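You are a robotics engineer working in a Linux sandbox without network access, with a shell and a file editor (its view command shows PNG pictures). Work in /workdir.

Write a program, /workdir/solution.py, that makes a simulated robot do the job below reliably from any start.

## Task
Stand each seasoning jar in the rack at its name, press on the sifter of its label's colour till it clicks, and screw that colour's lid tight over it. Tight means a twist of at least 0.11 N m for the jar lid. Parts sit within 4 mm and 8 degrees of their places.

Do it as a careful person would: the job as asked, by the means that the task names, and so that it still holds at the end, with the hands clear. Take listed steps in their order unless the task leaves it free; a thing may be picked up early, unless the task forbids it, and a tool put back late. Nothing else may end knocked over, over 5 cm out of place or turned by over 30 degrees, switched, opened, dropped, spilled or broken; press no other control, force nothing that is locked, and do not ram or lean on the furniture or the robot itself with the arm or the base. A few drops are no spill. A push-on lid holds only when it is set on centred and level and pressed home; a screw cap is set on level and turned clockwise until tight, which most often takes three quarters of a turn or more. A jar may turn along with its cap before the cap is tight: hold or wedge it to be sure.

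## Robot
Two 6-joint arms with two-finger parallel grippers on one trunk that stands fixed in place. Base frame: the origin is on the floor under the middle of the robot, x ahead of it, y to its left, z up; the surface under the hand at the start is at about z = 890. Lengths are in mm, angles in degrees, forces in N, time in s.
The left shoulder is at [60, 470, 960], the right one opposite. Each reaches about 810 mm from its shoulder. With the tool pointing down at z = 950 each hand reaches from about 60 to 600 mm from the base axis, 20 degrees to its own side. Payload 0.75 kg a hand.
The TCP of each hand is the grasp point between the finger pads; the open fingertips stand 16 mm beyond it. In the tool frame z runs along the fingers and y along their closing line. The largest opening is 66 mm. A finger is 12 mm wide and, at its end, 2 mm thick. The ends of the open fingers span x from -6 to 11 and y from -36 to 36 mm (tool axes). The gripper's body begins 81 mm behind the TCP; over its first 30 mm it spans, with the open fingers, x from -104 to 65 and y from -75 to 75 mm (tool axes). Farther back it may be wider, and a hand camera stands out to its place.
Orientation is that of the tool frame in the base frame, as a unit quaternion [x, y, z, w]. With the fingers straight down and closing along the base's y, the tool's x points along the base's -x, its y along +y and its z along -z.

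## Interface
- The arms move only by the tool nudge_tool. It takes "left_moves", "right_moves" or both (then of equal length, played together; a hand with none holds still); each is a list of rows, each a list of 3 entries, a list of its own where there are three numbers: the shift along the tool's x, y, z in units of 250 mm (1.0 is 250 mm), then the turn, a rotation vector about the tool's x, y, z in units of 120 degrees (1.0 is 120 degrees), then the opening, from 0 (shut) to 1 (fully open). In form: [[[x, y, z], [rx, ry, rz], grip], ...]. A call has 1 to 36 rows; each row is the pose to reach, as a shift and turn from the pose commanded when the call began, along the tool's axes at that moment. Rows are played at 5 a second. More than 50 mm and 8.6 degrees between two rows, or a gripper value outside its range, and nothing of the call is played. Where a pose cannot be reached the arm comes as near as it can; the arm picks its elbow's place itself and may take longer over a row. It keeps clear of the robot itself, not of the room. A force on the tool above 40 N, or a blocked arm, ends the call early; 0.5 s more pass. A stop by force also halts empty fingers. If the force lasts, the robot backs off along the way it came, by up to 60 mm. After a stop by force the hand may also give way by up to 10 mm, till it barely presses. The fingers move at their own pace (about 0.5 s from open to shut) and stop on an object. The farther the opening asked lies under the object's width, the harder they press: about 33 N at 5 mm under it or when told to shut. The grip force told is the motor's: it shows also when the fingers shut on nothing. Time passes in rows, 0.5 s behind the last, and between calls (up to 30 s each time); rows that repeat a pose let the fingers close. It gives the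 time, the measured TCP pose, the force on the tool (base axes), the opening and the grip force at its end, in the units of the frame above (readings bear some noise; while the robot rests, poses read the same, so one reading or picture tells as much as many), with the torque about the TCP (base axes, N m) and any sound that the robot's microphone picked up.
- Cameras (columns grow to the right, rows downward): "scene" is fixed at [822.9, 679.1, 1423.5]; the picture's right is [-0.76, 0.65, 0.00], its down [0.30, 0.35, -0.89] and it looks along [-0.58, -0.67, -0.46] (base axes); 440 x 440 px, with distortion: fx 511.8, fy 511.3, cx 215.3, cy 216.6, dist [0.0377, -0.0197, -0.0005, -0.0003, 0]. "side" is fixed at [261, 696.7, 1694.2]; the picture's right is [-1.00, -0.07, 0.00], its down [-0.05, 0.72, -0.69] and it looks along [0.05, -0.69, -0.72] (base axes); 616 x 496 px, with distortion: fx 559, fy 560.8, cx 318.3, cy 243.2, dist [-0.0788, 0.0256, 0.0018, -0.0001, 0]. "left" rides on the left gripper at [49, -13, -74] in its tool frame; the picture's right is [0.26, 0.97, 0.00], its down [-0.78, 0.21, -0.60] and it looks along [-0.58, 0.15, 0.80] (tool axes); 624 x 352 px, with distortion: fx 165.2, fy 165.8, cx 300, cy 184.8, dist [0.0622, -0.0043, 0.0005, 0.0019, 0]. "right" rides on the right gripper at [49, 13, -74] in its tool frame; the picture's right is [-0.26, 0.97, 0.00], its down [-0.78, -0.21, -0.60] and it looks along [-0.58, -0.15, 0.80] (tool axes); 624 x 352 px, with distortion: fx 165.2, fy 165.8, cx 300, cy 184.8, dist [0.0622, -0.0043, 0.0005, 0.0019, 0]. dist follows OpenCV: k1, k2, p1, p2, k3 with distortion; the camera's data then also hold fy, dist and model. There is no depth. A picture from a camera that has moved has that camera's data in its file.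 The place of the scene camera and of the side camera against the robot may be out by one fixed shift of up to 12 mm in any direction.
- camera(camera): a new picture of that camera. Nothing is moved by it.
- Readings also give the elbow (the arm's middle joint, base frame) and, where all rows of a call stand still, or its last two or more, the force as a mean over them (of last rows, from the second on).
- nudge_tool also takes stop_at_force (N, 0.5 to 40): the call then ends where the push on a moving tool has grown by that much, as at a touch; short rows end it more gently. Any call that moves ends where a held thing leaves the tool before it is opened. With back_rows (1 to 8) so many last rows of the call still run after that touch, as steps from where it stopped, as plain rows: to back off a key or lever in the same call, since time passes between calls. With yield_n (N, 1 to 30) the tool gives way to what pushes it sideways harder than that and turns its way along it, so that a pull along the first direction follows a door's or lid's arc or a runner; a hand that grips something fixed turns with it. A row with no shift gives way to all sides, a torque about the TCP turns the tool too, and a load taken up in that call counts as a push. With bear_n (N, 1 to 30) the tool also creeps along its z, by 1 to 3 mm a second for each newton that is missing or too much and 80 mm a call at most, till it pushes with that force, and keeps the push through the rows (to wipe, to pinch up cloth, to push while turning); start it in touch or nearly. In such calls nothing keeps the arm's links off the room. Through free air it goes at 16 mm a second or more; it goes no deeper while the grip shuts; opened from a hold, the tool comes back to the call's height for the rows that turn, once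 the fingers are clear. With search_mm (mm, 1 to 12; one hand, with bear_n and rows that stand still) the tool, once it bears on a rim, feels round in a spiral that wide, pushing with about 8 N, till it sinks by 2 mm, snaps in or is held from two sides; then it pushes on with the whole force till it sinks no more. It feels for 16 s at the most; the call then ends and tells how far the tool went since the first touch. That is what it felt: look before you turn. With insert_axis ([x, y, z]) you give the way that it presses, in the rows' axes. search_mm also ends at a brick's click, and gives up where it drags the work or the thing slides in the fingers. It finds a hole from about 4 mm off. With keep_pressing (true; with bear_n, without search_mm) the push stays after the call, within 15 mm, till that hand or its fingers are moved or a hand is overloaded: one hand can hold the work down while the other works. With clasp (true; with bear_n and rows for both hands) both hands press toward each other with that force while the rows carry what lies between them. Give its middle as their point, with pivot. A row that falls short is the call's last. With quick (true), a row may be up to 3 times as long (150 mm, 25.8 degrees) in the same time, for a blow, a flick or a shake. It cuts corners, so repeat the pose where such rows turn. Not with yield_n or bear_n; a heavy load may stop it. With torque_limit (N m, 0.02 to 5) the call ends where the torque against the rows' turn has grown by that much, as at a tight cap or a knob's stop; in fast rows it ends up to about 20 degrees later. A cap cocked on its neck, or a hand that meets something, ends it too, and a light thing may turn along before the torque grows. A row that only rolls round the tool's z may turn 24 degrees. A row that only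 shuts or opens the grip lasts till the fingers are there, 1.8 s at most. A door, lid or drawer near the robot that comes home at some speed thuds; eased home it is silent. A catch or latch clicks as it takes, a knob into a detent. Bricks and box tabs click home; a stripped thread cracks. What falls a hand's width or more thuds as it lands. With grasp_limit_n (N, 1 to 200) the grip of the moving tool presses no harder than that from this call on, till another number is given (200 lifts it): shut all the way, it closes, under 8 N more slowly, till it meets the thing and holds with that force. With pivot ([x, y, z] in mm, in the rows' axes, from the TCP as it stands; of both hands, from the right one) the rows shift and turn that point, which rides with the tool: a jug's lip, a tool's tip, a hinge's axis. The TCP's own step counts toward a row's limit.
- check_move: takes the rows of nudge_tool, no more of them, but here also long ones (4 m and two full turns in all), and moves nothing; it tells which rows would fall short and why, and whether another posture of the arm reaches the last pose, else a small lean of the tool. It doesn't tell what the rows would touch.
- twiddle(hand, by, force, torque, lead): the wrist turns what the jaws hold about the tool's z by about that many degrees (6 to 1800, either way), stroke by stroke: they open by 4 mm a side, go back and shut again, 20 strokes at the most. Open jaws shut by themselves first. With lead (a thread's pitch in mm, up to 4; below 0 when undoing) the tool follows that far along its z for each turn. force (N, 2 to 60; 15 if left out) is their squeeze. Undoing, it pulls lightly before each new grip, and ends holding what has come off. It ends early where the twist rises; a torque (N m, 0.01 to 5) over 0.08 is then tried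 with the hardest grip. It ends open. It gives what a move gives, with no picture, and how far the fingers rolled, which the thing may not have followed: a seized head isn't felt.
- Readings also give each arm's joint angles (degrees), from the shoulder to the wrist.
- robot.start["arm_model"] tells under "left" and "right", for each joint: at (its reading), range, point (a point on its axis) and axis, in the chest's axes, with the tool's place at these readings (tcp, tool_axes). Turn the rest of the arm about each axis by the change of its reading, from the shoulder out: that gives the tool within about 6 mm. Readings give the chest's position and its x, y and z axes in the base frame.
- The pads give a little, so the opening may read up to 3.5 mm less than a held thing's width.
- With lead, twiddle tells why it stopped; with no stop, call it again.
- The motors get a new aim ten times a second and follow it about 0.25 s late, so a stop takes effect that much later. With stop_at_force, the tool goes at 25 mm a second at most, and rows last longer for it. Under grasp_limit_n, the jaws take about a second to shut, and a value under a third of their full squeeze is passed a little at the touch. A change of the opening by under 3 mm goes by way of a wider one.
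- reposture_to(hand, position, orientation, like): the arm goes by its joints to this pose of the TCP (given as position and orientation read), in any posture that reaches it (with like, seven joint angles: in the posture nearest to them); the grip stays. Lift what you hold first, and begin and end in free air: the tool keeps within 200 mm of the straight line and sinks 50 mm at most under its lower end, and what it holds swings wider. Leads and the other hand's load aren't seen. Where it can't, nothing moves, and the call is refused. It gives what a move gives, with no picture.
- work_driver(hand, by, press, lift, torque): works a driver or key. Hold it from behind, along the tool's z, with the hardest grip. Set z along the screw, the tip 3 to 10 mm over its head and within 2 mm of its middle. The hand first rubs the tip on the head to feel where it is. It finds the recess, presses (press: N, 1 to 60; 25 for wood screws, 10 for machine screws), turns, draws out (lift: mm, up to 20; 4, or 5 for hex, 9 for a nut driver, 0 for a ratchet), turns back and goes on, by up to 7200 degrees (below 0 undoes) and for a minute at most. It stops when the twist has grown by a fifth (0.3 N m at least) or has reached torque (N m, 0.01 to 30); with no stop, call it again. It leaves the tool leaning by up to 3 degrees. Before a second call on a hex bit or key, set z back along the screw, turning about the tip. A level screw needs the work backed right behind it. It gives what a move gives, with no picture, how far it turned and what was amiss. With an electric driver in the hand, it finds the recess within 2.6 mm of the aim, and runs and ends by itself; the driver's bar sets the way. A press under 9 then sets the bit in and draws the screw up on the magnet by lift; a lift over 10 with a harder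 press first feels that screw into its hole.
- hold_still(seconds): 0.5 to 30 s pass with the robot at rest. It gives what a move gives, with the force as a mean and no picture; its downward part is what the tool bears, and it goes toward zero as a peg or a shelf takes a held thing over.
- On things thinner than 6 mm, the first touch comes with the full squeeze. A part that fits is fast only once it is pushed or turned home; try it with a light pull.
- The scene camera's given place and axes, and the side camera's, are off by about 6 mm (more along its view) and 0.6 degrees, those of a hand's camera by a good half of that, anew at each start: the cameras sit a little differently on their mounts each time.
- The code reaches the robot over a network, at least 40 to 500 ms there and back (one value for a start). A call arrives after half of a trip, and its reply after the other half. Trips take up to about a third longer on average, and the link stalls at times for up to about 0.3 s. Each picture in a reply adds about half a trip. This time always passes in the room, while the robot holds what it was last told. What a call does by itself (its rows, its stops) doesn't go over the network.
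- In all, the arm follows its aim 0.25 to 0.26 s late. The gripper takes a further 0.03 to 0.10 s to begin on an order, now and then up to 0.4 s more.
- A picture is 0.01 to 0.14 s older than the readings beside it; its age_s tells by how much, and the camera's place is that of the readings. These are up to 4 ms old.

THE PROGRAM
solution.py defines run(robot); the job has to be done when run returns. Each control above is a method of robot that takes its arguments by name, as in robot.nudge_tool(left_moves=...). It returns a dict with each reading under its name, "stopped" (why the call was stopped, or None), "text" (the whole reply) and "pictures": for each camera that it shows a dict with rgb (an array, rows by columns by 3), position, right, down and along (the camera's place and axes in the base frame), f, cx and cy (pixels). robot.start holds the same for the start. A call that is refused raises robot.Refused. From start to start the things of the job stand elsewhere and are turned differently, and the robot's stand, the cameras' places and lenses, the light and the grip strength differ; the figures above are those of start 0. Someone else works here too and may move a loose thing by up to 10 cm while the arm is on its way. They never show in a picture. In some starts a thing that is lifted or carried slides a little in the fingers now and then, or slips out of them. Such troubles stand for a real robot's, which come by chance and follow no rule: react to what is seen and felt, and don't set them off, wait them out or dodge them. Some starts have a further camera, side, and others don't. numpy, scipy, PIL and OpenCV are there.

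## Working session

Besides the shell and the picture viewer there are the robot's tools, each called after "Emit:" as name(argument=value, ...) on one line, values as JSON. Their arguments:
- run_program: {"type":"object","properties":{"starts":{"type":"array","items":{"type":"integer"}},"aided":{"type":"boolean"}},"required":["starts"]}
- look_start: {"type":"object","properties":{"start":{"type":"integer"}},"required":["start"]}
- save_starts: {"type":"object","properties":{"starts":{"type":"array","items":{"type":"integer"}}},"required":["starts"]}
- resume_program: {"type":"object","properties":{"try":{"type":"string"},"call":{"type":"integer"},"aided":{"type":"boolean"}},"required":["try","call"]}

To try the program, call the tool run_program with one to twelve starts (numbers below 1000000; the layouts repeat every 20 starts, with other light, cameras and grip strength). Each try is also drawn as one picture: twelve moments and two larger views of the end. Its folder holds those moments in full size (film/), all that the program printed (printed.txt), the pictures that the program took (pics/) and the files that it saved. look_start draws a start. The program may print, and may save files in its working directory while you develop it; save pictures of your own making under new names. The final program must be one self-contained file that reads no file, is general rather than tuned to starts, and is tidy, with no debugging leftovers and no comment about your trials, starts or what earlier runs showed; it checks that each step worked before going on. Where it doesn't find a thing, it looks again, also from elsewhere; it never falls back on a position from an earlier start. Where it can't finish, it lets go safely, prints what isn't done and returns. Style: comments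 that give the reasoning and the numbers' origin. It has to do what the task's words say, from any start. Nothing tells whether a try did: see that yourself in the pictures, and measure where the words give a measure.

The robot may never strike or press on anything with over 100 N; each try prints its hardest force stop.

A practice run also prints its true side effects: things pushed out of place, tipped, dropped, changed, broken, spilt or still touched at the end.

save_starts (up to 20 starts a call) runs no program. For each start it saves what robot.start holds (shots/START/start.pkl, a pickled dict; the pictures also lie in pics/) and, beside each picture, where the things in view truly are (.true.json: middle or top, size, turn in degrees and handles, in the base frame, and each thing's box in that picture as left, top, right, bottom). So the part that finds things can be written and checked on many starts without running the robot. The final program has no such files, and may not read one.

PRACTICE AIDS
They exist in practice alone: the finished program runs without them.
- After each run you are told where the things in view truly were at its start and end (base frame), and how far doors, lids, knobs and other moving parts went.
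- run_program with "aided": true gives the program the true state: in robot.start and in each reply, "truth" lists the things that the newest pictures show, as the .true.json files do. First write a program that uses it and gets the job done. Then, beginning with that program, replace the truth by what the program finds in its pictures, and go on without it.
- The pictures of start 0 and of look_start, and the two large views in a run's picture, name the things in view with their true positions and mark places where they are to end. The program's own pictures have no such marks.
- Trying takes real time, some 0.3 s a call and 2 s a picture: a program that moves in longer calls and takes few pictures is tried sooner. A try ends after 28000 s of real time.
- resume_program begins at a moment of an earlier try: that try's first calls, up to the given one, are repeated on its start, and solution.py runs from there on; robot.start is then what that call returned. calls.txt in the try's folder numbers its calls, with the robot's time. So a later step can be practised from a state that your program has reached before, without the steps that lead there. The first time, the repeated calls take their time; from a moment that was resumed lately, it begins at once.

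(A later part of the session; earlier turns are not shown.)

```bash
cd /workdir && sed -n 800,1280p solution.py
```

```text
    Both were measured by comparing aims and readings.  Shoulder and elbow bear the part of the
    arm's weight that the motors don't make up for, and their friction grows with it.
    """
    frames = links(q)
    down = np.cross(frames[1][:3, 1], (0, 0, 1))  # a lever along this turns the joints downward
    elbow = down @ (1.48 * frames[2][:3, 2] + 1.5 * frames[6][:3, 2] - 1.62 * frames[6][:3, 0])
    shoulder = elbow + 3.57 * down @ frames[1][:3, 2]
    sag = -np.array([0, shoulder, elbow, 0, 0, 0]) * 1000 / STIFFNESS
    band = [0.22, 0.14 + 0.096 * abs(shoulder), 0.14 + 0.118 * abs(elbow), 0.16, 0.16, 0.28]
    return sag, np.array(band) * DEG


def read_pose(reply, side):
    T = pose(at=reply[side + "_position"])
    T[:3, :3] = Rotation.from_quat(reply[side + "_orientation"]).as_matrix()
    return T


def read_joints(reply, side):
    """The six joint angles.  They come rounded to 0.1 degrees; the TCP's reading refines them."""
    q = np.delete(reply[side + "_joint angles"], 2) * DEG  # the third of the seven is a dummy
    if side == "left":
        q *= (-1, 1, 1, -1, 1, -1)  # that arm counts its rolls the other way round
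    told, now = pose(at=-SHOULDER[side]) @ read_pose(reply, side), links(q)[-1]
    scale = 1 / spreads(0.1, 0.05)
    J = scale[:, None] * adjoint(pose(at=-now[:3, 3])) @ screws(q)
    miss = scale * difference(now, told)
    return q + np.linalg.solve(J.T @ J + np.eye(6) / (0.03 * DEG) ** 2, J.T @ miss)


def blend(a, b, share):
    """The pose that share of the way from a to b."""
    T = pose(turn_of(b @ inv(a)) * share) @ a
    T[:3, 3] = a[:3, 3] + (b[:3, 3] - a[:3, 3]) * share
    return T


def raised(T, by):
    return pose(at=(0, 0, by)) @ T


def apart(a, b):
    """How far two poses lie apart; a turn counts as in the rows' limit, 8.6 degrees as 50 mm."""
    return max(np.linalg.norm(b[:3, 3] - a[:3, 3]), np.linalg.norm(turn_of(b @ inv(a))) * 333)


class Trouble(Exception):
    """A step went otherwise than planned."""


class Arm:
    """One arm, moved by where its hand truly is.  Sag and friction are allowed for by joint."""

    def __init__(self, robot, side, scene):
        self.robot, self.side, self.scene = robot, side, scene
        # The errors to expect: 2 to 6 degrees at the hand and some 4 mm in the camera's mount,
        # by the task; the hand's own frame takes the encoders' rounding, anew after each move.
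        self.base = scene.add(Frame(None, pose(at=SHOULDER[side])), spreads(4, (0.4, 0.4, 0)))
        self.joints = scene.add(Joints(self.base), np.full(6, 3 * DEG))
        self.tool = scene.add(Frame(self.joints), np.zeros(6))
        mount = inv(read_pose(robot.start, side)) @ View(robot.start["pictures"][side]).pose
        self.camera = scene.add(Frame(self.tool, mount), spreads(4, 0.35))
        self.fingers = Fingers(self.tool)
        self.opening, self.load, self.heard, self.calibrated = OPEN, None, "", False
        self.take(robot.start)
        self.aim = self.joints.read + give(self.joints.read)[0]

    def take(self, reply):
        """Take over the readings of a reply."""
        before = self.tool.world()
        self.joints.read = read_joints(reply, self.side)
        self.joints.correct(np.zeros(6))
        self.fingers.open_to(reply[self.side + "_finger_gap"])
        self.scene.put(self.tool, self.joints, np.eye(4), spreads(0.25, 0.06))
        # The errors change a little with posture, the more the farther the arm has gone.
        gone = np.linalg.norm((self.tool.world() - before)[:3] * (150, 150, 150, 1))
        self.scene.loosen(self.joints, np.full(6, 0.003 * np.sqrt(gone) * DEG))
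        self.reply = reply
        self.heard += str(reply.get("heard") or "")

    def picture(self):
        """A new view from the hand's camera, placed by the filter."""
        view = View(self.robot.camera(camera=self.side)["pictures"][self.side])
        view.pose = self.camera.world()
        return view

    def stretch(self, T):
        """The distance from shoulder to wrist with the TCP at T."""
        return np.linalg.norm(T[:3, 3] - HAND * T[:3, 2] - self.base.local[:3, 3])

    def bearing(self, at):
        return np.arctan2(*(at[:2] - SHOULDER[self.side][:2])[::-1])

    def within_reach(self, T):
        """T, drawn level toward the shoulder as far as the arm's length demands."""
        wrist = T[:3, 3] - HAND * T[:3, 2] - self.base.local[:3, 3]
        spare = np.sqrt((REACH + 3) ** 2 - wrist[2] ** 2) / np.hypot(*wrist[:2]) - 1
        return pose(at=np.append(wrist[:2] * min(spare, 0), 0)) @ T

    def readings_for(self, T):
        local = inv(self.base.local) @ self.within_reach(T) @ inv(self.tool.local)
        return joints_for(local) - self.joints.error

    def path(self, a, b, shares):
        """Poses along the straight line from a to b.

        A wide turn follows the joints: the short way round may lead past the wrist's stop.
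        """
        poses = [blend(a, b, share) for share in shares]
        ends = np.array([self.readings_for(T) for T in (a, b)]) + self.joints.error
        if np.ptp(ends, axis=0).max() > 100 * DEG:
            for T, share in zip(poses, shares):
                T[:3, :3] = (self.base.local @ links((1 - share, share) @ ends)[-1])[:3, :3]
        return poses

    def wind_up(self):
        """How far each joint's aim pulls on it now."""
        return self.aim - self.joints.read - give(self.joints.read)[0]

    def play(self, aims, opening=None, free=True, **options):
        """Send the joints' aims as rows.  Free: the hand touches nothing at the end."""
        self.opening = self.opening if opening is None else opening
        steps = [q for a, b in zip([self.aim] + aims, aims)
                 for q in np.linspace(a, b, 2 + int(apart(links(a)[-1], links(b)[-1]) / 45))[1:]]
        for first in range(0, len(steps), 36):
            some, start = steps[first:first + 36], inv(links(self.aim)[-1])
            rows = [[(T[:3, 3] / 250).tolist(), (turn_of(T) / DEG / 120).tolist(),
                     self.opening / OPEN] for T in (start @ links(q)[-1] for q in some)]
            self.take(self.robot.nudge_tool(**{self.side + "_moves": rows}, **options))
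            self.aim = some[-1]
            if self.reply["stopped"]:
                break
        if free or self.reply["stopped"]:
            # A free joint rests within its dead band, so any more is an error of the reckoning.
            # A stop leaves the joints about as slack.
            pull, band = self.wind_up(), give(self.joints.read)[1]
            self.aim = self.aim - pull + np.clip(pull, -band, band)
        if self.load and not self.holds(self.load):
            raise Trouble(f"the {self.load} left the fingers")
        if self.reply["stopped"] and "torque_limit" not in options:
            raise Trouble(f"the {self.side} arm was stopped: {self.reply['stopped']}")

    def holds(self, part):
        """The opening may read 3.5 mm under a held thing's width, by the task."""
        return abs(self.fingers.gap - 2 * part.radius) < 5.5

    def clicked(self):
        """Whether the last sifter taken is fast: it snaps on, and pops when it comes off."""
        return self.heard.rfind("snap") > self.heard.rfind("pop")

    def aims_along(self, poses, push=0.0):
        """Aims that lead through the poses, pressing down with a force (N) at the TCP."""
        q, pull, aims = self.joints.read, self.wind_up(), []
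        for T, force in zip(poses, np.broadcast_to(push, len(poses))):
            q, before = self.readings_for(T), q
            sag, band = give(q)
            pull = np.clip(pull + 4 * (q - before), -band, band)
            aims.append(q + sag + pull + self.pressing(T, force))
        return aims

    def pressing(self, T, force):
        """What the joints' aims must lead by, to press straight down at T."""
        wrench = np.array([0, 0, -force, *np.cross(T[:3, 3], (0, 0, -force))])
        return self.joints.motion().T @ wrench / STIFFNESS

    def go(self, *way, pace=32.0, opening=None, free=True):
        """Go straight from pose to pose, easing in and out, by at most pace mm a row."""
        poses = []
        for a, b in zip((self.tool.world(),) + way, way):
            count = int(1.5 * apart(a, b) / pace + 0.9)
            shares = np.linspace(0, 1, count + 1)[1:]
            poses += self.path(a, b, shares**2 * (3 - 2 * shares))
        self.play(self.aims_along(poses + [way[-1]]), opening, free)

    def grip(self, opening, free=True, **options):
        """Move the fingers alone."""
        self.play([self.aim] * 2, opening, free, **options)

    def step(self, change):
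        """Aims that turn some joints by small angles and leave the others as they are.

        The light joints jump once they break loose, so their aims lead by less than the band.
        """
        q = self.joints.read + change
        sag, band = give(q)
        lead = np.sign(change) * band * (1, 1, 0.5, 0.5, 0.3, 0.7)
        aim = q + sag + np.where(change != 0, lead, self.wind_up())
        count = 1 + int(np.abs(aim - self.aim).max() / (0.7 * DEG))
        return list(np.linspace(self.aim, aim, count + 1)[1:]) + [aim]

    def settle(self, body, goal, tolerance):
        """Bring the hand, or what it holds, to a pose within tolerances along the goal's axes.

        Each joint that moves stops a little off, so each try moves only the set of joints that
        is likely to leave the least error.  Returns that error, in tolerances.
        """
        for attempt in range(7):
            now = body.world()
            scale = np.kron(np.eye(2), goal[:3, :3].T) / tolerance[:, None]
            miss = scale @ difference(now, goal)
            J = scale @ adjoint(pose(at=-now[:3, 3])) @ self.joints.motion()
            if np.abs(miss).max() < 1 or attempt == 6:
                return np.abs(miss).max()
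            options = []
            for used in itertools.product((0, 1), repeat=6):
                # The damping keeps the steps short where the arm is nearly straight.
                K = J * used
                change = np.linalg.solve(K.T @ K + np.eye(6) / (4 * DEG) ** 2, K.T @ miss) * used
                left = np.sum((miss - J @ change) ** 2) + np.sum((K * SCATTER) ** 2)
                if any(used):
                    options.append((left, change))
            self.play(self.step(min(options, key=lambda option: option[0])[1]))

    def shoulder_arc(self, T, rise):
        """T turned about the shoulder's level axis until it is higher by rise (mm).

        The counter is about as high as the shoulder, so this one joint moves the hand nearly
        straight up and down, while friction holds all that the other five have lined up.
        """
        out = T[:3, 3] - self.base.local[:3, 3]
        axis = np.cross(out, (0, 0, 1)) / np.hypot(*out[:2])
        hub = self.base.local[:3, 3]
        return pose(axis * rise / np.hypot(*out[:2]), hub) @ pose(at=-hub) @ T

    def dip(self, by, onward=False):
        """Lower the hand by the shoulder alone.

        A first dip has to take up the friction, and so ends some 2 mm off.  An onward one finds
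        the joint wound up and is exact; where it meets something, it presses by under 1 N a mm.
        """
        lever = np.hypot(*(self.tool.world()[:2, 3] - self.base.local[:2, 3]))
        change = np.array([0, by / lever, 0, 0, 0, 0])
        if onward:
            shares = np.append(np.linspace(0, 1, 2 + int(by / 5))[1:], 1)
            self.play([self.aim + share * change for share in shares], free=False)
        else:
            self.play(self.step(change))


# ----------------------------------------------------------------------------------- looking

# Where the left hand looks from (TCP, heading and lean in degrees); the right one mirrors it.
# Together the views cover the counter within reach, from above all that stands there, and
# their postures differ enough to show each joint's error.  The first ones span the middle.
STATIONS = [((360, 130, 1120), -20, 25), ((440, 130, 1110), -15, 25), ((400, 60, 1060), -70, 30),
            ((290, 130, 1080), -20, 10), ((280, 300, 1080), -20, 10), ((350, 340, 1090), -10, 15),
            ((420, 340, 1090), -10, 20), ((490, 320, 1080), -10, 30)]
PARKED = ((300, 380, 1080), -20, 10)  # clear of the other arm's work
CRUISE = 1005.0  # the lowest TCP on a way: a hand passes over crockery, a jar over the rack
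BENDS = (0, 35, -35, 70, -70)  # how far a way may swerve round a tall thing
SHIFTS = [(0, 0, 0), (-40, -50, -20), (-30, 50, -10)]  # of the stations, from sweep to sweep
# In pictures a true fit scores 0.75 as a rule and 0.5 at the worst.  The best wrong fit of a
# wide search gets up to 0.6, and an outline that its thing has left 0.3.
CHANCE, THERE, GONE = 0.5, 0.42, 0.3
SURE = 0.3  # the belief to act on: two good views, or a few fair ones


def station(side, at, heading, lean):
    sign = 1 if side == "left" else -1
    return tool_pose(np.multiply(at, (1, sign, 1)), sign * heading * DEG, lean * DEG)


class Bench:
    """The two arms, and what their cameras have shown of the things on the counter."""

    def __init__(self, robot):
        self.scene = Scene()
        self.arms = [Arm(robot, side, self.scene) for side in SHOULDER]
        self.rack, self.parts = None, {}  # parts by kind and colour
        self.shifts = itertools.cycle(SHIFTS)
        self.ground = []  # places where things have stood, so that the counter lies between them

    def things(self, but=None):
        return [thing for thing in [self.rack, *self.parts.values()] if thing and thing is not but]

    def nearer_arm(self, at):
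        return min(self.arms, key=lambda arm: np.linalg.norm(at - SHOULDER[arm.side]))

    def travel(self, arm, goal, opening=None):
        """Go to a pose, as low as the things between allow: a slipping load then falls least."""
        for other in self.arms:
            if other is not arm:
                self.park(other)
        points = arm.fingers.points(max(arm.opening, opening or 0))
        if arm.load:
            points = np.vstack([points, carry(arm.load.local, arm.load.foot)])
        start = arm.tool.world()
        across = pose((0, 0, np.arctan2(*(goal - start)[1::-1, 3])))[:3, 1]
        for height, bend in itertools.product(np.arange(CRUISE, CRUISE + 120, 8), BENDS):
            a, b = (raised(T, max(0, height - T[2, 3])) for T in (start, goal))
            middle = pose(at=bend * across) @ arm.path(a, b, [0.5])[0]
            corners = [a, middle, b] if bend else [a, b]
            # Only a load is worth a detour, and not toward the kitchen's things at the back.
            if bend and not (arm.load and middle[0, 3] < max(a[0, 3], b[0, 3])):
                continue
            way = [arm.within_reach(T) for leg in itertools.pairwise(corners)
                   for T in arm.path(*leg, np.linspace(0, 1, 30))]
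            if room(np.array([carry(T, points) for T in way]), self.things(arm.load)).min() > 13:
                break
        else:
            corners = [a, b]
        arm.go(*corners, goal, opening=opening)

    def park(self, arm):
        now, goal = arm.tool.world(), station(arm.side, *PARKED)
        if apart(now, goal) > 80:
            arm.go(raised(now, max(0, goal[2, 3] - now[2, 3])), goal)

    def look(self, arm):
        """Take a picture, correct all that it shows, and seek what is missing in it."""
        view = arm.picture()
        if arm.opening > 0:
            self.scene.update(view, arm.camera, [arm.fingers], [])
        if not (arm.calibrated and self.rack.belief):
            self.find_rack(arm, view)
        if not arm.calibrated:
            return view
        near = [thing for thing in self.things() if thing.in_sight > np.linalg.norm(
            carry(thing.world(), np.array([0, 0, thing.height / 2])) - view.pose[:3, 3])]
        for thing in self.things():
            thing.seen = thing.shown = 0.0
        self.scene.update(view, arm.camera, near, self.things() + [arm.fingers])
        for thing in near:
            thing.belief = np.clip(thing.belief + thing.shown * (thing.seen - CHANCE), 0, 1)
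            if thing.shown > 0.6 and thing.seen < GONE:
                thing.belief = 0
        self.discover(arm, view)
        return view

    def find_rack(self, arm, view):
        """The rack lies level on the counter, so one view of it also places the camera."""
        # A rack turned the wrong way round, its plates right, can score as much as 0.74.
        fits, wanted = rack_candidates(view, [arm.fingers]), 0.77
        if arm.calibrated:
            racked = [part for part in self.parts.values() if part.root() is self.rack]
            fits, wanted = moved_racks(view, self.rack, racked, [arm.fingers]), 0.65
        score, found = max(fits, key=lambda fit: fit[0], default=(0, None))
        if score < wanted:
            return
        there = found.world()
        if not self.rack:
            self.rack = self.scene.add(found, np.zeros(6))
        if not self.rack.belief:
            self.scene.put(self.rack, None, levelled(there), spreads((50, 50, 0), (0, 0, 10)))
        self.scene.sighted(self.rack, arm.camera, there, spreads(2, (2, 1, 0.7)))
        view.pose, arm.calibrated, self.rack.belief = arm.camera.world(), True, SURE

    def discover(self, arm, view):
        """Seek the parts that are still unknown, in doubt, or gone from their places."""
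        sure = [thing for thing in self.things() if thing.belief >= SURE or thing.parent]
        screens, fits = sure + [arm.fingers], []
        for kind, colour in itertools.product((Jar, Sifter, Lid), HUES):
            if self.parts.get((kind, colour)) not in sure:
                fits += [(*fit, kind) for fit in candidates(view, kind, colour, screens)]
                if kind is Jar and self.ground:  # after the survey, it may have fallen
                    fits += [(*fit, kind) for fit in fallen_candidates(view, colour, screens)]
        for score, found, kind in sorted(fits, key=lambda fit: -fit[0]):
            key, there = (kind, found.colour), found.world()
            free = room(carry(there, found.core), sure, 30.0) > found.radius - 4
            known = self.parts.get(key)
            if free and known not in sure and score - CHANCE > 0.1 + (known.belief if known else 0):
                if type(known) is not type(found):
                    self.parts[key] = self.scene.add(found, np.zeros(6))
                part = self.parts[key]
                part.play = found.play
                self.scene.put(part, None, there, spreads(20, 20) * part.play)
                # The fit tells nothing of the motions that the counter was taken to rule out.
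                self.scene.sighted(part, arm.camera, there,
                                   np.where(part.play, spreads(2, 4) * part.play, spreads(50, 90)))
                part.belief = min(score - CHANCE, 0.8 * SURE)  # one view alone can deceive
                sure.append(part)

    def look_from(self, arm, T):
        self.travel(arm, T, OPEN)
        self.look(arm)

    def look_at(self, at, turn):
        """Look at a place from the nearer arm, so that it shows ahead of the fingers."""
        arm = self.nearer_arm(at)
        heading = arm.bearing(at) + turn * DEG
        self.look_from(arm, tool_pose((at[0] - 60 * np.cos(heading), at[1] - 60 * np.sin(heading),
                                       COUNTER + 180), heading, 25 * DEG))

    def sweep(self):
        """Look from each station in turn; the caller stops when it has seen enough."""
        shift = next(self.shifts)
        for arm in self.arms:
            for at, heading, lean in STATIONS:
                yield self.look_from(arm, station(arm.side, np.add(at, shift), heading, lean))

    def survey(self):
        """Look over the whole counter.  Only the rack calibrates an arm, so it must be found."""
        for _ in range(2):
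            list(self.sweep())
            if all(arm.calibrated for arm in self.arms):
                self.ground = [thing.world()[:2, 3] for thing in self.things()
                               if thing.belief >= SURE]
                return
        raise Trouble("the rack was not found")

    def locate(self, find):
        """The thing that find() gives, once it is surely where it is thought to be."""
        for number, _ in enumerate(itertools.chain([None], self.sweep())):
            thing = find()
            if thing and (thing.belief or not number):
                for turn in (0, 45, -45):
                    if thing.belief < SURE:
                        self.look_at(thing.world()[:3, 3], turn)
                if thing.belief >= SURE:
                    return thing
        raise Trouble("it was not found")


# ---------------------------------------------------------------------------------- planning

PINCH = (4, 0, 10)  # where the pads take a part, in the tool frame: near their tips
LEANS, HEADINGS = np.arange(0, 56, 5) * DEG, np.arange(72) * 5 * DEG
# The hand's poses round a point that it pinches, by lean and heading.
GRIPS = np.array([[tool_pose((0, 0, 0), heading, lean) @ inv(pose(at=PINCH))
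                   for heading in HEADINGS] for lean in LEANS])
# A fallen jar is stood up in a grip on its neck.  Where the hand can't get at the neck, it takes
# the body from either end and lays the jar down elsewhere.
NECK_GRIPS = [Fallen.jar @ raised(grip, Jar.pinch - 2)  # deeper, or the squeeze drives it out
              for grip in GRIPS[5:, ::18].reshape(-1, 4, 4)]
BODY_GRIPS = [pose(at=(x, 0, Fallen.pinch)) @ grip for x in (-14, 0, 10)
              for grip in GRIPS[::2, ::36].reshape(-1, 4, 4)]


def cramped(space):
    """The cost of passing things closely; the hand's place is good to some 3 mm."""
    return np.where(space > 3, ((12 - space).clip(0) / 4) ** 2, np.inf)


class Planner(Bench):
    """Chooses arm and grip.  Neither arm spans the counter, unless its hand leans far out."""

    veer = 0.0  # the hand's favoured turn against the arm; a step that failed tries another

    def orders(self):
        """The order of the colours for jars and sifters, and that for lids.

        The pocket farthest from the jars is filled first, so that no jar need pass over another.
        The lids farthest from both arms come first, as the hand needs the most room there.
        """
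        seats = {colour: self.rack.world() @ self.rack.seat(colour) for colour in HUES}
        jars = [part.world() for part in self.parts.values() if isinstance(part, Jar)]
        from_jars = {c: sum(np.linalg.norm((seats[c] - T)[:3, 3]) for T in jars) for c in HUES}
        from_arms = {c: min(arm.stretch(seats[c]) for arm in self.arms) for c in HUES}
        return [sorted(HUES, key=far.get, reverse=True) for far in (from_jars, from_arms)]

    def postures(self, arm, part, at, lift):
        """By lean and heading, with the part at a pose: the arm's stretch when it has lifted
        the part, the hand's turn against the arm, and the room that the open hand has."""
        poses = raised(at, part.pinch) @ GRIPS
        wrist = poses[..., :3, 3] - HAND * poses[..., :3, 2] + (0, 0, lift) - arm.base.local[:3, 3]
        stretch = np.linalg.norm(wrist, axis=-1)
        turn = wrap(yaw_of(at) + HEADINGS - arm.bearing(at[:3, 3]))
        possible = (stretch < REACH) & (np.abs(turn) < 80 * DEG)
        hand = arm.fingers.points(part.opening)
        poses = poses[possible]
        points = hand @ poses[:, :3, :3].transpose(0, 2, 1) + poses[:, None, :3, 3]
        others = [thing for thing in self.things(part) if thing.parent is None
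                  or np.linalg.norm((thing.world() - at)[:2, 3]) > 10]  # not what it goes onto
        space = np.zeros(possible.shape)
        space[possible] = np.minimum(room(points, others),
                                     points[:, hand[:, 2] < -40, 2].min(1) - COUNTER)
        return stretch, turn, space

    def strain(self, arm, part, at):
        """A nearly straight arm is hard to steer, and a folded one comes near its own base."""
        stretch, turn, space = self.postures(arm, part, at, 25)
        return ((np.maximum(stretch - 565, 280 - stretch).clip(0) / 15) ** 2
                + ((turn - self.veer) / (45 * DEG)) ** 2 + cramped(space))

    def leg(self, arm, part, start, goal):
        """The best way for an arm to carry a part: its cost, the grip, and the part's turn."""
        # A lean of 25 degrees keeps the hand off the tall things behind, and the view open.
        cost = (self.strain(arm, part, start)[:, :, None] + self.strain(arm, part, goal)[:, None]
                + ((LEANS / DEG - 25)[:, None, None] / 10) ** 2)
        turns = HEADINGS - HEADINGS[:, None]
        if isinstance(part, Jar):  # it is square
```

```bash
cd /workdir && sed -n 1280,1750p solution.py
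```

```text
        if isinstance(part, Jar):  # it is square
            cost[:, np.abs(wrap(turns, np.pi / 2)) > DEG] = np.inf
        lean, i, j = np.unravel_index(cost.argmin(), cost.shape)
        return cost.min(), raised(GRIPS[lean, i], part.pinch), pose((0, 0, turns[i, j]))

    def free_spots(self, part, arms):
        """Poses to put a part down in, with their costs, the best for these arms first.

        They lie among the places where parts have stood, and not behind the rack's middle,
        since the kitchen's other things stand there.
        """
        ground = np.array(self.ground)
        grid = np.array(list(itertools.product(*(np.arange(a - 10, b, 8) for a, b in
                                                 zip(ground.min(0), ground.max(0))))))
        edges = ConvexHull(ground).equations
        grid = grid[((grid @ edges[:, :2].T + edges[:, 2]).max(1) < 10)
                    & (grid[:, 0] < self.rack.world()[0, 3] - 20)]
        yaws = yaw_of(self.rack.world()) + np.arange(3 if isinstance(part, Jar) else 1) * 30 * DEG
        spots = np.array([standing(at, yaw) for at in grid for yaw in yaws])
        feet = np.array([carry(spot, part.foot) for spot in spots])
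        tight = cramped(room(feet, self.things(part)) - 4)
        far = np.max([np.linalg.norm(spots[:, :3, 3] - SHOULDER[arm.side], axis=1)
                      for arm in arms], 0)
        order = np.argsort(tight + ((far - 560).clip(0) / 60) ** 2)
        return [(tight[k], spots[k]) for k in order if tight[k] < np.inf]

    def plan(self, part, goal):
        """Arm, grip, turn, and a spot on the counter if the part has to change hands there."""
        start, ways = part.world(), []
        for arm in self.arms:
            cost, grip, turn = self.leg(arm, part, start, goal)
            ways.append((cost, arm, grip, turn, None))
        if min(way[0] for way in ways) > 6:
            first, second = (min(self.arms, key=lambda arm: arm.stretch(T)) for T in (start, goal))
            for tight, spot in self.free_spots(part, (first, second))[:36:3]:
                cost, grip, turn = self.leg(first, part, start, spot)
                cost += 4 + tight + self.leg(second, part, spot, goal)[0]
                ways.append((cost, first, grip, turn, spot))
        cost, *way = min(ways, key=lambda way: way[0])
        if cost == np.inf:
            raise Trouble(f"no hand can take the {part} to its place")
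        return way

    def awkwardness(self, arm, part, T):
        """The cost of any one pose of the hand, with room to open round a part."""
        stretch = arm.stretch(raised(T, 25))
        if stretch > REACH or T[2, 2] > -np.cos(LEANS[-1] + DEG):
            return np.inf
        # The wrist keeps within its joints' ranges and stays bent, down here and on the way.
        wrist = [arm.readings_for(P)[3:] / DEG for P in (T, raised(T, CRUISE - T[2, 3]))]
        used = (np.abs(np.subtract(wrist, (0, 68, 0))) / (100, 52, 160)).max()
        points = carry(T, arm.fingers.points(part.opening))
        if used > 1 or points[:, 0].max() > max(x for x, _ in self.ground) + 70:
            return np.inf  # the kitchen's other things stand at the back
        space = min(room(points, self.things(part)), points[:, 2].min() - COUNTER + 3)
        return cramped(space) + 3 * used**2 + (max(0, stretch - 550) / 15) ** 2

    def best_grip(self, part, at, grips):
        return min(((self.awkwardness(arm, part, at @ grip), arm, grip)
                    for arm in self.arms for grip in grips), key=lambda way: way[0])

    def spot_for(self, arm):
        """Where to put the load down: at worst where it was taken; a fallen jar so that its
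        neck can be gripped."""
        part, now = arm.load, arm.tool.world()
        spots, ways = self.free_spots(part, [arm]), [(99, part.origin)]
        for _, spot in spots[::len(spots) // 80 + 1]:
            for turn in range(0, 360, 30):
                at = spot @ pose((0, 0, turn * DEG))
                cost = self.awkwardness(arm, part, at @ inv(part.local))
                if cost < np.inf:
                    cost += cramped(room(carry(at, part.foot), self.things(part)) - 4)
                    ways.append((cost + apart(now, at @ inv(part.local)) / 200, at))
        if isinstance(part, Fallen):
            ways = [(cost + min(self.best_grip(part, at, NECK_GRIPS)[0], 50), at)
                    for cost, at in ways]
        return min(ways, key=lambda way: way[0])[1]

    def plan_strokes(self, lid):
        """Arm, grip at the start of a stroke, and the stroke's angle, for the fewest strokes."""
        ways, sink = [], lid.local[2, 3] - LID_HOME
        for arm in self.arms:
            at = pose((0, 0, arm.bearing(lid.world()[:3, 3])), lid.world()[:3, 3])
            stretch, _, space = self.postures(arm, lid, raised(at, -sink), sink)
            for lean, fine in enumerate((stretch < REACH - 8) & (space > 5)):
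                # Up to 13 steps, 65 degrees, to either side of the arm's own direction.
                ahead, behind = (np.argmin(np.append(fine[side * np.arange(14)], False)) - 1
                                 for side in (1, -1))
                if ahead + behind >= 6:
                    ways.append((144 / (ahead + behind) + LEANS[lean] / (12 * DEG), arm,
                                 inv(lid.world()) @ raised(at, lid.pinch) @ GRIPS[lean, ahead],
                                 HEADINGS[ahead + behind]))
        if not ways:
            raise Trouble(f"no hand can turn the {lid}")
        return min(ways, key=lambda way: way[0])[1:]


# --------------------------------------------------------------------------------------- job

HOVER = 45.0  # above a grip, the whole part shows ahead of the fingers
RISE = 7.0  # a load is lined up this far over a rim, more than the joints' steps scatter
# Heights over the jar's underside, measured in pictures: the underside of a sifter that has
# clicked, and that of a lid where it meets the thread and where it is tight.
SIFTER_HOME, THREAD_START, LID_HOME = 70.4, 65.5, 58.5
PITCH = 3.4  # the lid sinks by this in a turn
# The twist at which a stroke stops: the 0.11 N m asked, and nearly as much again since the
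# motors' friction blurs the reading.  A grip of 24 N bears it, and still lets the lid find
# its own axis between the pads.
TWIST, LID_GRIP = 0.2, 24


def swung(T, axis, angle):
    """T turned about the upright line through a point."""
    return pose((0, 0, angle), axis) @ pose(at=-axis) @ T


class Job(Planner):
    def part(self, kind, colour):
        return self.locate(lambda: self.parts.get((kind, colour)))

    def sees(self, arm, part, doubt=spreads(0.25, 0.3)):
        """Look whether a part is where it is thought to be, give or take a doubt.

        A load mostly sits fast, and a wider doubt would let it drift with the pictures' noise.
        So it counts as slid only if it fits worse than before, and clearly better farther off.
        """
        wanted, wide = max(THERE, part.seen - 0.12), spreads(4, 5) * (doubt > 0)
        self.scene.loosen(part, doubt, part.pinch)
        view = self.look(arm)
        if isinstance(part, Fallen) and not part.shown:  # seen from its end, it shows no label
            return True
        twin, screens = type(part)(part.colour, part.world()), self.things(part) + [arm.fingers]
        if part.seen < wanted and match(view, twin, screens, wide, 0.2) > part.seen + 0.08:
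            self.scene.loosen(part, wide, part.pinch)
            self.look(arm)
        if part.seen < THERE:
            part.belief = 0
        return part.seen >= THERE

    def check(self, arm, part, *doubt):
        if not self.sees(arm, part, *doubt):
            raise Trouble(f"the {part} is not where it was thought to be")

    def approach(self, arm, part, grip):
        """Bring the open fingers round a part.  Someone may move it while they are on the way."""
        planned = part.world()
        hover = raised(planned @ grip, HOVER)
        if type(part) is Jar:  # from straight above, its labels would show edge-on
            hover = pose(at=25 * np.cross((0, 0, 1), hover[:3, 1])) @ hover
        self.travel(arm, hover, part.opening)
        for height, tolerance in ((HOVER, 4), (0, 1.5)):
            self.check(arm, part, spreads(1.5, 2) * part.play)
            moved = inv(planned) @ part.world()
            if np.linalg.norm(moved[:3, 3]) > 12 or np.linalg.norm(turn_of(moved)) > 15 * DEG:
                raise Trouble(f"the {part} has been moved")
            goal = arm.within_reach(raised(part.world() @ grip, height))
            if apart(arm.tool.world(), goal) > 15:
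                arm.go(goal, pace=15)
            if arm.settle(arm.tool, goal, spreads(tolerance, tolerance)) > 4:
                raise Trouble(f"the {arm.side} hand does not get to the {part}")
            if height:
                arm.go(part.world() @ grip, pace=15)

    def grasp(self, arm, part, grip):
        self.approach(arm, part, grip)
        arm.grip(0, grasp_limit_n=200)
        if not arm.holds(part):
            part.belief = 0
            raise Trouble(f"the fingers missed the {part}")

    def lift(self, arm, part):
        part.origin = levelled(part.world())
        self.scene.put(part, arm.tool, inv(arm.tool.world()) @ part.world(), np.zeros(6))
        arm.load, arm.heard = part, ""
        arm.go(raised(arm.tool.world(), 20), pace=15)
        self.check(arm, part, spreads(1, 0.7))

    def release(self, arm, parent, local, doubt):
        """Open the fingers and leave upward; the part now rests at this pose."""
        part, arm.load = arm.load, None
        self.scene.put(part, parent, local, doubt)
        arm.play(arm.aims_along([arm.tool.world()] * 2), free=False)  # else the hand springs off
        arm.grip(part.opening)
        arm.go(raised(arm.tool.world(), 35), pace=15)

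    def lower(self, arm, height):
        """Dip on until the load's underside is at this height; tells how much is left."""
        for _ in range(3):
            left = arm.load.world()[2, 3] - height
            if left > 0.8:
                arm.dip(left + 1.5, onward=True)
        self.sees(arm, arm.load)
        return arm.load.world()[2, 3] - height

    def set_down(self, arm, spot):
        """The dips are gentle, so even a load that no longer shows well is put down."""
        part = arm.load
        self.travel(arm, raised(spot, 15) @ inv(part.local))
        self.sees(arm, part)
        arm.settle(part, arm.shoulder_arc(spot, 12), spreads(4, 2))
        arm.dip(max(1, part.world()[2, 3] - COUNTER - 3))
        self.lower(arm, COUNTER)
        self.release(arm, None, levelled(part.world()), spreads(3, 2) * part.play)
        self.look(arm)

    def fetch(self, part, goal):
        """Take a part in the hand that reaches goal(); gives that arm and the turned goal."""
        for _ in range(3):
            arm, grip, turn, spot = self.plan(self.locate(lambda: part), goal())
            self.grasp(arm, part, grip)
            self.lift(arm, part)
            if spot is None:
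                return arm, lambda: goal() @ turn
            self.set_down(arm, spot @ turn)
        raise Trouble(f"the {part} did not get within reach")

    def line_up(self, arm, goal, rise):
        """Hold the load so that a dip by rise brings it to goal(); tells whether that worked."""
        part = arm.load
        arm.go(arm.shoulder_arc(goal(), rise) @ inv(part.local), pace=10)
        # A jar has 1.4 mm and 3 degrees of play in its pocket, and the caps no more on the jar.
        tolerance = spreads((0.5, 0.5, 2.5), (1.2, 1.2, 0.8 if isinstance(part, Jar) else 5))
        for slack in (1.4, 1.6, 1.8, 2):
            arm.settle(part, arm.shoulder_arc(goal(), rise), tolerance)
            self.check(arm, part)
            miss = difference(part.world(), arm.shoulder_arc(goal(), rise))
            if np.abs(miss / tolerance).max() < slack:
                return True
        return False

    def put_in(self, arm, goal, onto, rim, depth):
        """Dip the load into or over a thing, whose rim it meets at this height above goal().

        It is sent on by depth below the rim, and is in once it has gone half of that.  A miss
        only rests it on the rim.  The pictures are least sure along the arm, so later tries
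        aim a little short and a little beyond.
        """
        def aim():
            return pose(at=shift * outward) @ goal()

        def over_rim():
            return (part.world() - goal())[2, 3] - rim

        part, outward = arm.load, pose((0, 0, arm.bearing(goal()[:3, 3])))[:3, 0]
        self.travel(arm, raised(goal(), rim + RISE + 12) @ inv(part.local))
        self.check(arm, part)
        if max(onto.seen, self.rack.seen) < THERE:
            self.rack.belief = 0
            raise Trouble(f"the {onto} is not where it was thought to be")
        for shift in (0, 0, 0, 0.9, -0.9, 0, 0, 1.6, -1.6):
            if not self.line_up(arm, aim, rim + RISE):
                continue
            arm.dip(max(1, over_rim() - 2.5))
            if np.hypot(*(part.world() - aim())[:2, 3]) > 1.6:  # another joint has slipped
                continue
            arm.dip(over_rim() + depth, onward=True)
            self.check(arm, part)
            if over_rim() < -depth / 2 or arm.clicked():
                return
        raise Trouble(f"the {part} does not fit the {onto}")

    def stand_up(self, fallen):
        """One move toward standing a fallen jar up."""
        upward = max(fallen.rolled(), key=lambda T: T[2, 2])
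        base = upward @ Fallen.jar
        if tilt_of(base) < 7 * DEG:  # it has landed on its feet, be it in or on the rack
            level = min((0, Rack.floor, Rack.height), key=lambda z: abs(COUNTER + z - base[2, 3]))
            jar = Jar(fallen.colour, raised(levelled(base), level))
            self.parts[Jar, jar.colour] = self.scene.add(jar, spreads(3, 3) * jar.play)
            jar.belief = fallen.belief
            return
        # A picture is least sure of distance; where the jar lies flat, the counter settles that.
        flat = tilt_of(upward) < 7 * DEG and abs(upward[2, 3] - COUNTER) < 7
        upward, fallen.play = (levelled(upward), Jar.play) if flat else (upward, Fallen.play)
        self.scene.put(fallen, None, upward, spreads(1, 1) * fallen.play)
        cost, arm, grip = self.best_grip(fallen, upward, NECK_GRIPS)
        at_end = cost < 8
        if not at_end:
            cost, arm, grip = self.best_grip(fallen, upward, BODY_GRIPS)
        if cost == np.inf:
            return self.make_room(fallen)
        self.grasp(arm, fallen, grip)
        if at_end and arm.fingers.gap > 2 * fallen.radius:  # the foot's edge gives no safe hold
            fallen.local = fallen.local @ pose((0, 0, np.pi))
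            arm.grip(fallen.opening)
            return arm.go(raised(arm.tool.world(), 35), pace=15)
        self.lift(arm, fallen)
        if at_end:
            jar = Jar(fallen.colour, fallen.local @ Fallen.jar, arm.tool)
            jar.origin = fallen.origin
            arm.load = self.parts[Jar, jar.colour] = self.scene.add(jar, spreads(1, 1))
        self.set_down(arm, self.spot_for(arm))

    def make_room(self, fallen):
        """Move aside the part that is nearest to a fallen jar, if it leaves a finger no room."""
        gaps = [(room(carry(part.world(), part.foot), [fallen], 25.0), part)
                for part in self.parts.values() if not (part.parent or isinstance(part, Fallen))]
        gap, part = min(gaps, key=lambda gap: gap[0], default=(25, None))
        arm = self.nearer_arm(fallen.world()[:3, 3])
        spots = [spot for _, spot in (self.free_spots(part, [arm]) if gap < 25 else [])
                 if np.linalg.norm((spot - fallen.world())[:2, 3]) > 110]
        if not spots:
            raise Trouble(f"no hand can take the {fallen}")
        arm, spot = self.fetch(part, lambda: spots[0])
        self.set_down(arm, spot())

    def standing_jar(self, colour):
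        jar = self.part(Jar, colour)
        if isinstance(jar, Fallen):  # seen from one side, a label fits more than one attitude
            for turn in (-60, 60):
                self.look_at(jar.world()[:3, 3], turn)
        for _ in range(7):
            jar = self.part(Jar, colour)
            if not isinstance(jar, Fallen):
                return jar
            self.stand_up(jar)
        raise Trouble(f"the {colour} jar does not stand up")

    def rack_jar(self, colour):
        jar, seat = self.standing_jar(colour), self.rack.seat(colour)
        self.locate(lambda: self.rack)
        if jar.parent is self.rack:
            return
        mouth = raised(seat, Rack.height - Rack.floor)
        way_in = carry(raised(self.rack.world() @ mouth, 5), np.vstack([jar.foot, jar.core]))
        if room(way_in, [part for part in self.things(jar) if part.belief]) < 0:
            raise Trouble(f"something lies over the {colour} pocket")
        arm, goal = self.fetch(jar, lambda: self.rack.world() @ mouth)
        self.put_in(arm, goal, self.rack, 0, 8)
        self.lower(arm, COUNTER + Rack.floor)  # if it binds, it slides home once it is let go
        self.release(arm, self.rack, seat, spreads((0.8, 0.8, 0.2), (0.3, 0.3, 2)))
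        self.confirm(arm, jar)

    def confirm(self, arm, part):
        """See that a part has stayed where it was let go."""
        self.look(arm)
        if part.shown > 0.2 and part.seen < GONE:
            self.lose(part)
            raise Trouble(f"the {part} did not stay in its place")

    def lose(self, part):
        """A part has gone; it is first sought right under where it was."""
        self.scene.put(part, None, levelled(part.world()), spreads(3, 4) * part.play)
        part.belief, part.fast, part.wound = 0, False, 0.0

    def leave_sifter(self, arm):
        sifter = arm.load
        self.release(arm, self.parts[Jar, sifter.colour], pose(at=(0, 0, SIFTER_HOME)),
                     spreads(0.3, (0.5, 0.5, 0)))
        sifter.fast = arm.clicked()
        if not sifter.fast:  # it has sprung off again, and lies loose on the neck
            self.scene.loosen(sifter, spreads((1, 1, 3), (2, 2, 0)))
        self.confirm(arm, sifter)

    def press_sifter(self, colour):
        sifter, jar = self.part(Sifter, colour), self.parts[Jar, colour]
        if sifter.fast:
            return
        self.locate(lambda: self.rack)
        arm, mouth = self.fetch(sifter, lambda: raised(jar.world(), Jar.height))
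        self.put_in(arm, mouth, jar, 0, 6)
        resting = arm.aim
        for force in (4, 8, 12, 16):  # much more would slide the fingers down the sifter
            if not arm.clicked():
                arm.play([resting + arm.pressing(arm.tool.world(), force)] * 3, free=False)
        if arm.clicked():
            self.leave_sifter(arm)
        if not sifter.fast:
            raise Trouble(f"the {sifter} has not clicked")

    def screw_lid(self, colour):
        lid, jar = self.parts.get((Lid, colour)), self.parts[Jar, colour]
        self.locate(lambda: self.rack)
        if not lid or lid.parent is not jar:
            lid = self.part(Lid, colour)
            self.set_lid(lid, jar)
        self.tighten(lid, jar)

    def set_lid(self, lid, jar):
        arm, thread = self.fetch(lid, lambda: raised(jar.world(), THREAD_START))
        rim = SIFTER_HOME + Sifter.height - THREAD_START
        self.put_in(arm, thread, jar, rim, rim + 1.5)
        if self.lower(arm, thread()[2, 3]) > 3.5:
            raise Trouble(f"the {lid} does not reach the thread")
        self.release(arm, jar, pose(at=(0, 0, THREAD_START)), spreads((0.5, 0.5, 1.5), (1, 1, 0)))
        self.confirm(arm, lid)

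    def tighten(self, lid, jar):
        """Turn the lid in strokes.  The square pocket keeps the jar from turning along."""
        arm, grip, stroke = self.plan_strokes(lid)
        self.approach(arm, lid, grip)
        stops = 0
        for _ in range(int(1200 * DEG / stroke) + 2):
            arm.grip(0, free=False, grasp_limit_n=LID_GRIP)
            if not arm.holds(lid):
                raise Trouble(f"the fingers missed the {lid}")
            start, axis = arm.tool.world(), lid.world()[:3, 3]
            angles = np.linspace(0, stroke, int(stroke / (5 * DEG)) + 1)
            arm.play(arm.aims_along([raised(swung(start, axis, -a), -PITCH * a / (2 * np.pi))
                                     for a in angles[1:]], 2), free=False, torque_limit=TWIST)
            turned = yaw_of(start @ inv(arm.tool.world()))
            stops = stops + 1 if arm.reply["stopped"] else 0
            arm.play(arm.aims_along([arm.tool.world()] * 2), free=False)
            arm.grip(lid.opening)
            lid.local[2, 3] = max(LID_HOME, lid.local[2, 3] - PITCH * turned / (2 * np.pi))
            lid.wound += turned
            # A cocked lid stops too, but early and high up; the thread is two turns long.
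            down = lid.wound > 600 * DEG or lid.local[2, 3] < LID_HOME + 1.5
            if stops > 1 and turned < 30 * DEG and down:
                return arm.go(raised(arm.tool.world(), 35), pace=15)
            home = lid.world() @ grip
            angles = np.linspace(turned, 0, int(abs(turned) / (7 * DEG)) + 2)
            arm.play(arm.aims_along([swung(home, axis, -a) for a in angles] + [home]))
            self.check(arm, lid, spreads((0.2, 0.2, 0.5), 0))
            arm.settle(arm.tool, lid.world() @ grip, spreads(2, 2))
        raise Trouble(f"the {lid} does not come tight")

    def free_hands(self):
        """After a trouble: put down what is still held, open, and rise clear."""
        for arm in self.arms:
            part = arm.load
            if isinstance(part, Sifter) and arm.clicked():
                self.leave_sifter(arm)
            elif part and arm.holds(part):
                self.set_down(arm, self.spot_for(arm))
            elif part:
                arm.load = None
                self.lose(part)
            if arm.opening == 0:
                arm.grip(OPEN)
            if arm.tool.world()[2, 3] < CRUISE - 5:
                arm.go(raised(arm.tool.world(), CRUISE - arm.tool.world()[2, 3]), pace=15)

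    def withdraw(self):
        for arm in self.arms:
            self.park(arm)

    def attempt(self, veers, step, *arguments):
        """Try a step once for each veer, each time from free hands; tells whether it was done."""
        for veer in veers:
            self.veer = veer * DEG
            try:
                self.free_hands()
                step(*arguments)
                return True
            except (Trouble, self.arms[0].robot.Refused) as trouble:
                print(*step.__name__.split("_"), *arguments, "-", trouble)
        return False


def run(robot):
    job = Job(robot)
    if not job.attempt((0, 0), job.survey):
        print("Not done: nothing was moved, since the rack was not found.")
        return
    far_first, inner_first = job.orders()
    failed = set()
    for step, colours, lack in ((job.rack_jar, far_first, "is not in the rack"),
                                (job.press_sifter, far_first, "has no sifter"),
                                (job.screw_lid, inner_first, "has no tight lid")):
        left = [colour for colour in colours if colour not in failed]
        # A part that is hemmed in gets a second round, when the others are out of the way.
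        for veers in ((0, 0, 40, -40), (0, 70, -70, 0)):
            left = [colour for colour in left if not job.attempt(veers, step, colour)]
        for colour in left:
            failed.add(colour)
            print(f"Not done: the {colour} jar {lack}; any later step on it is left out.")
    job.attempt((0, 0), job.withdraw)
```

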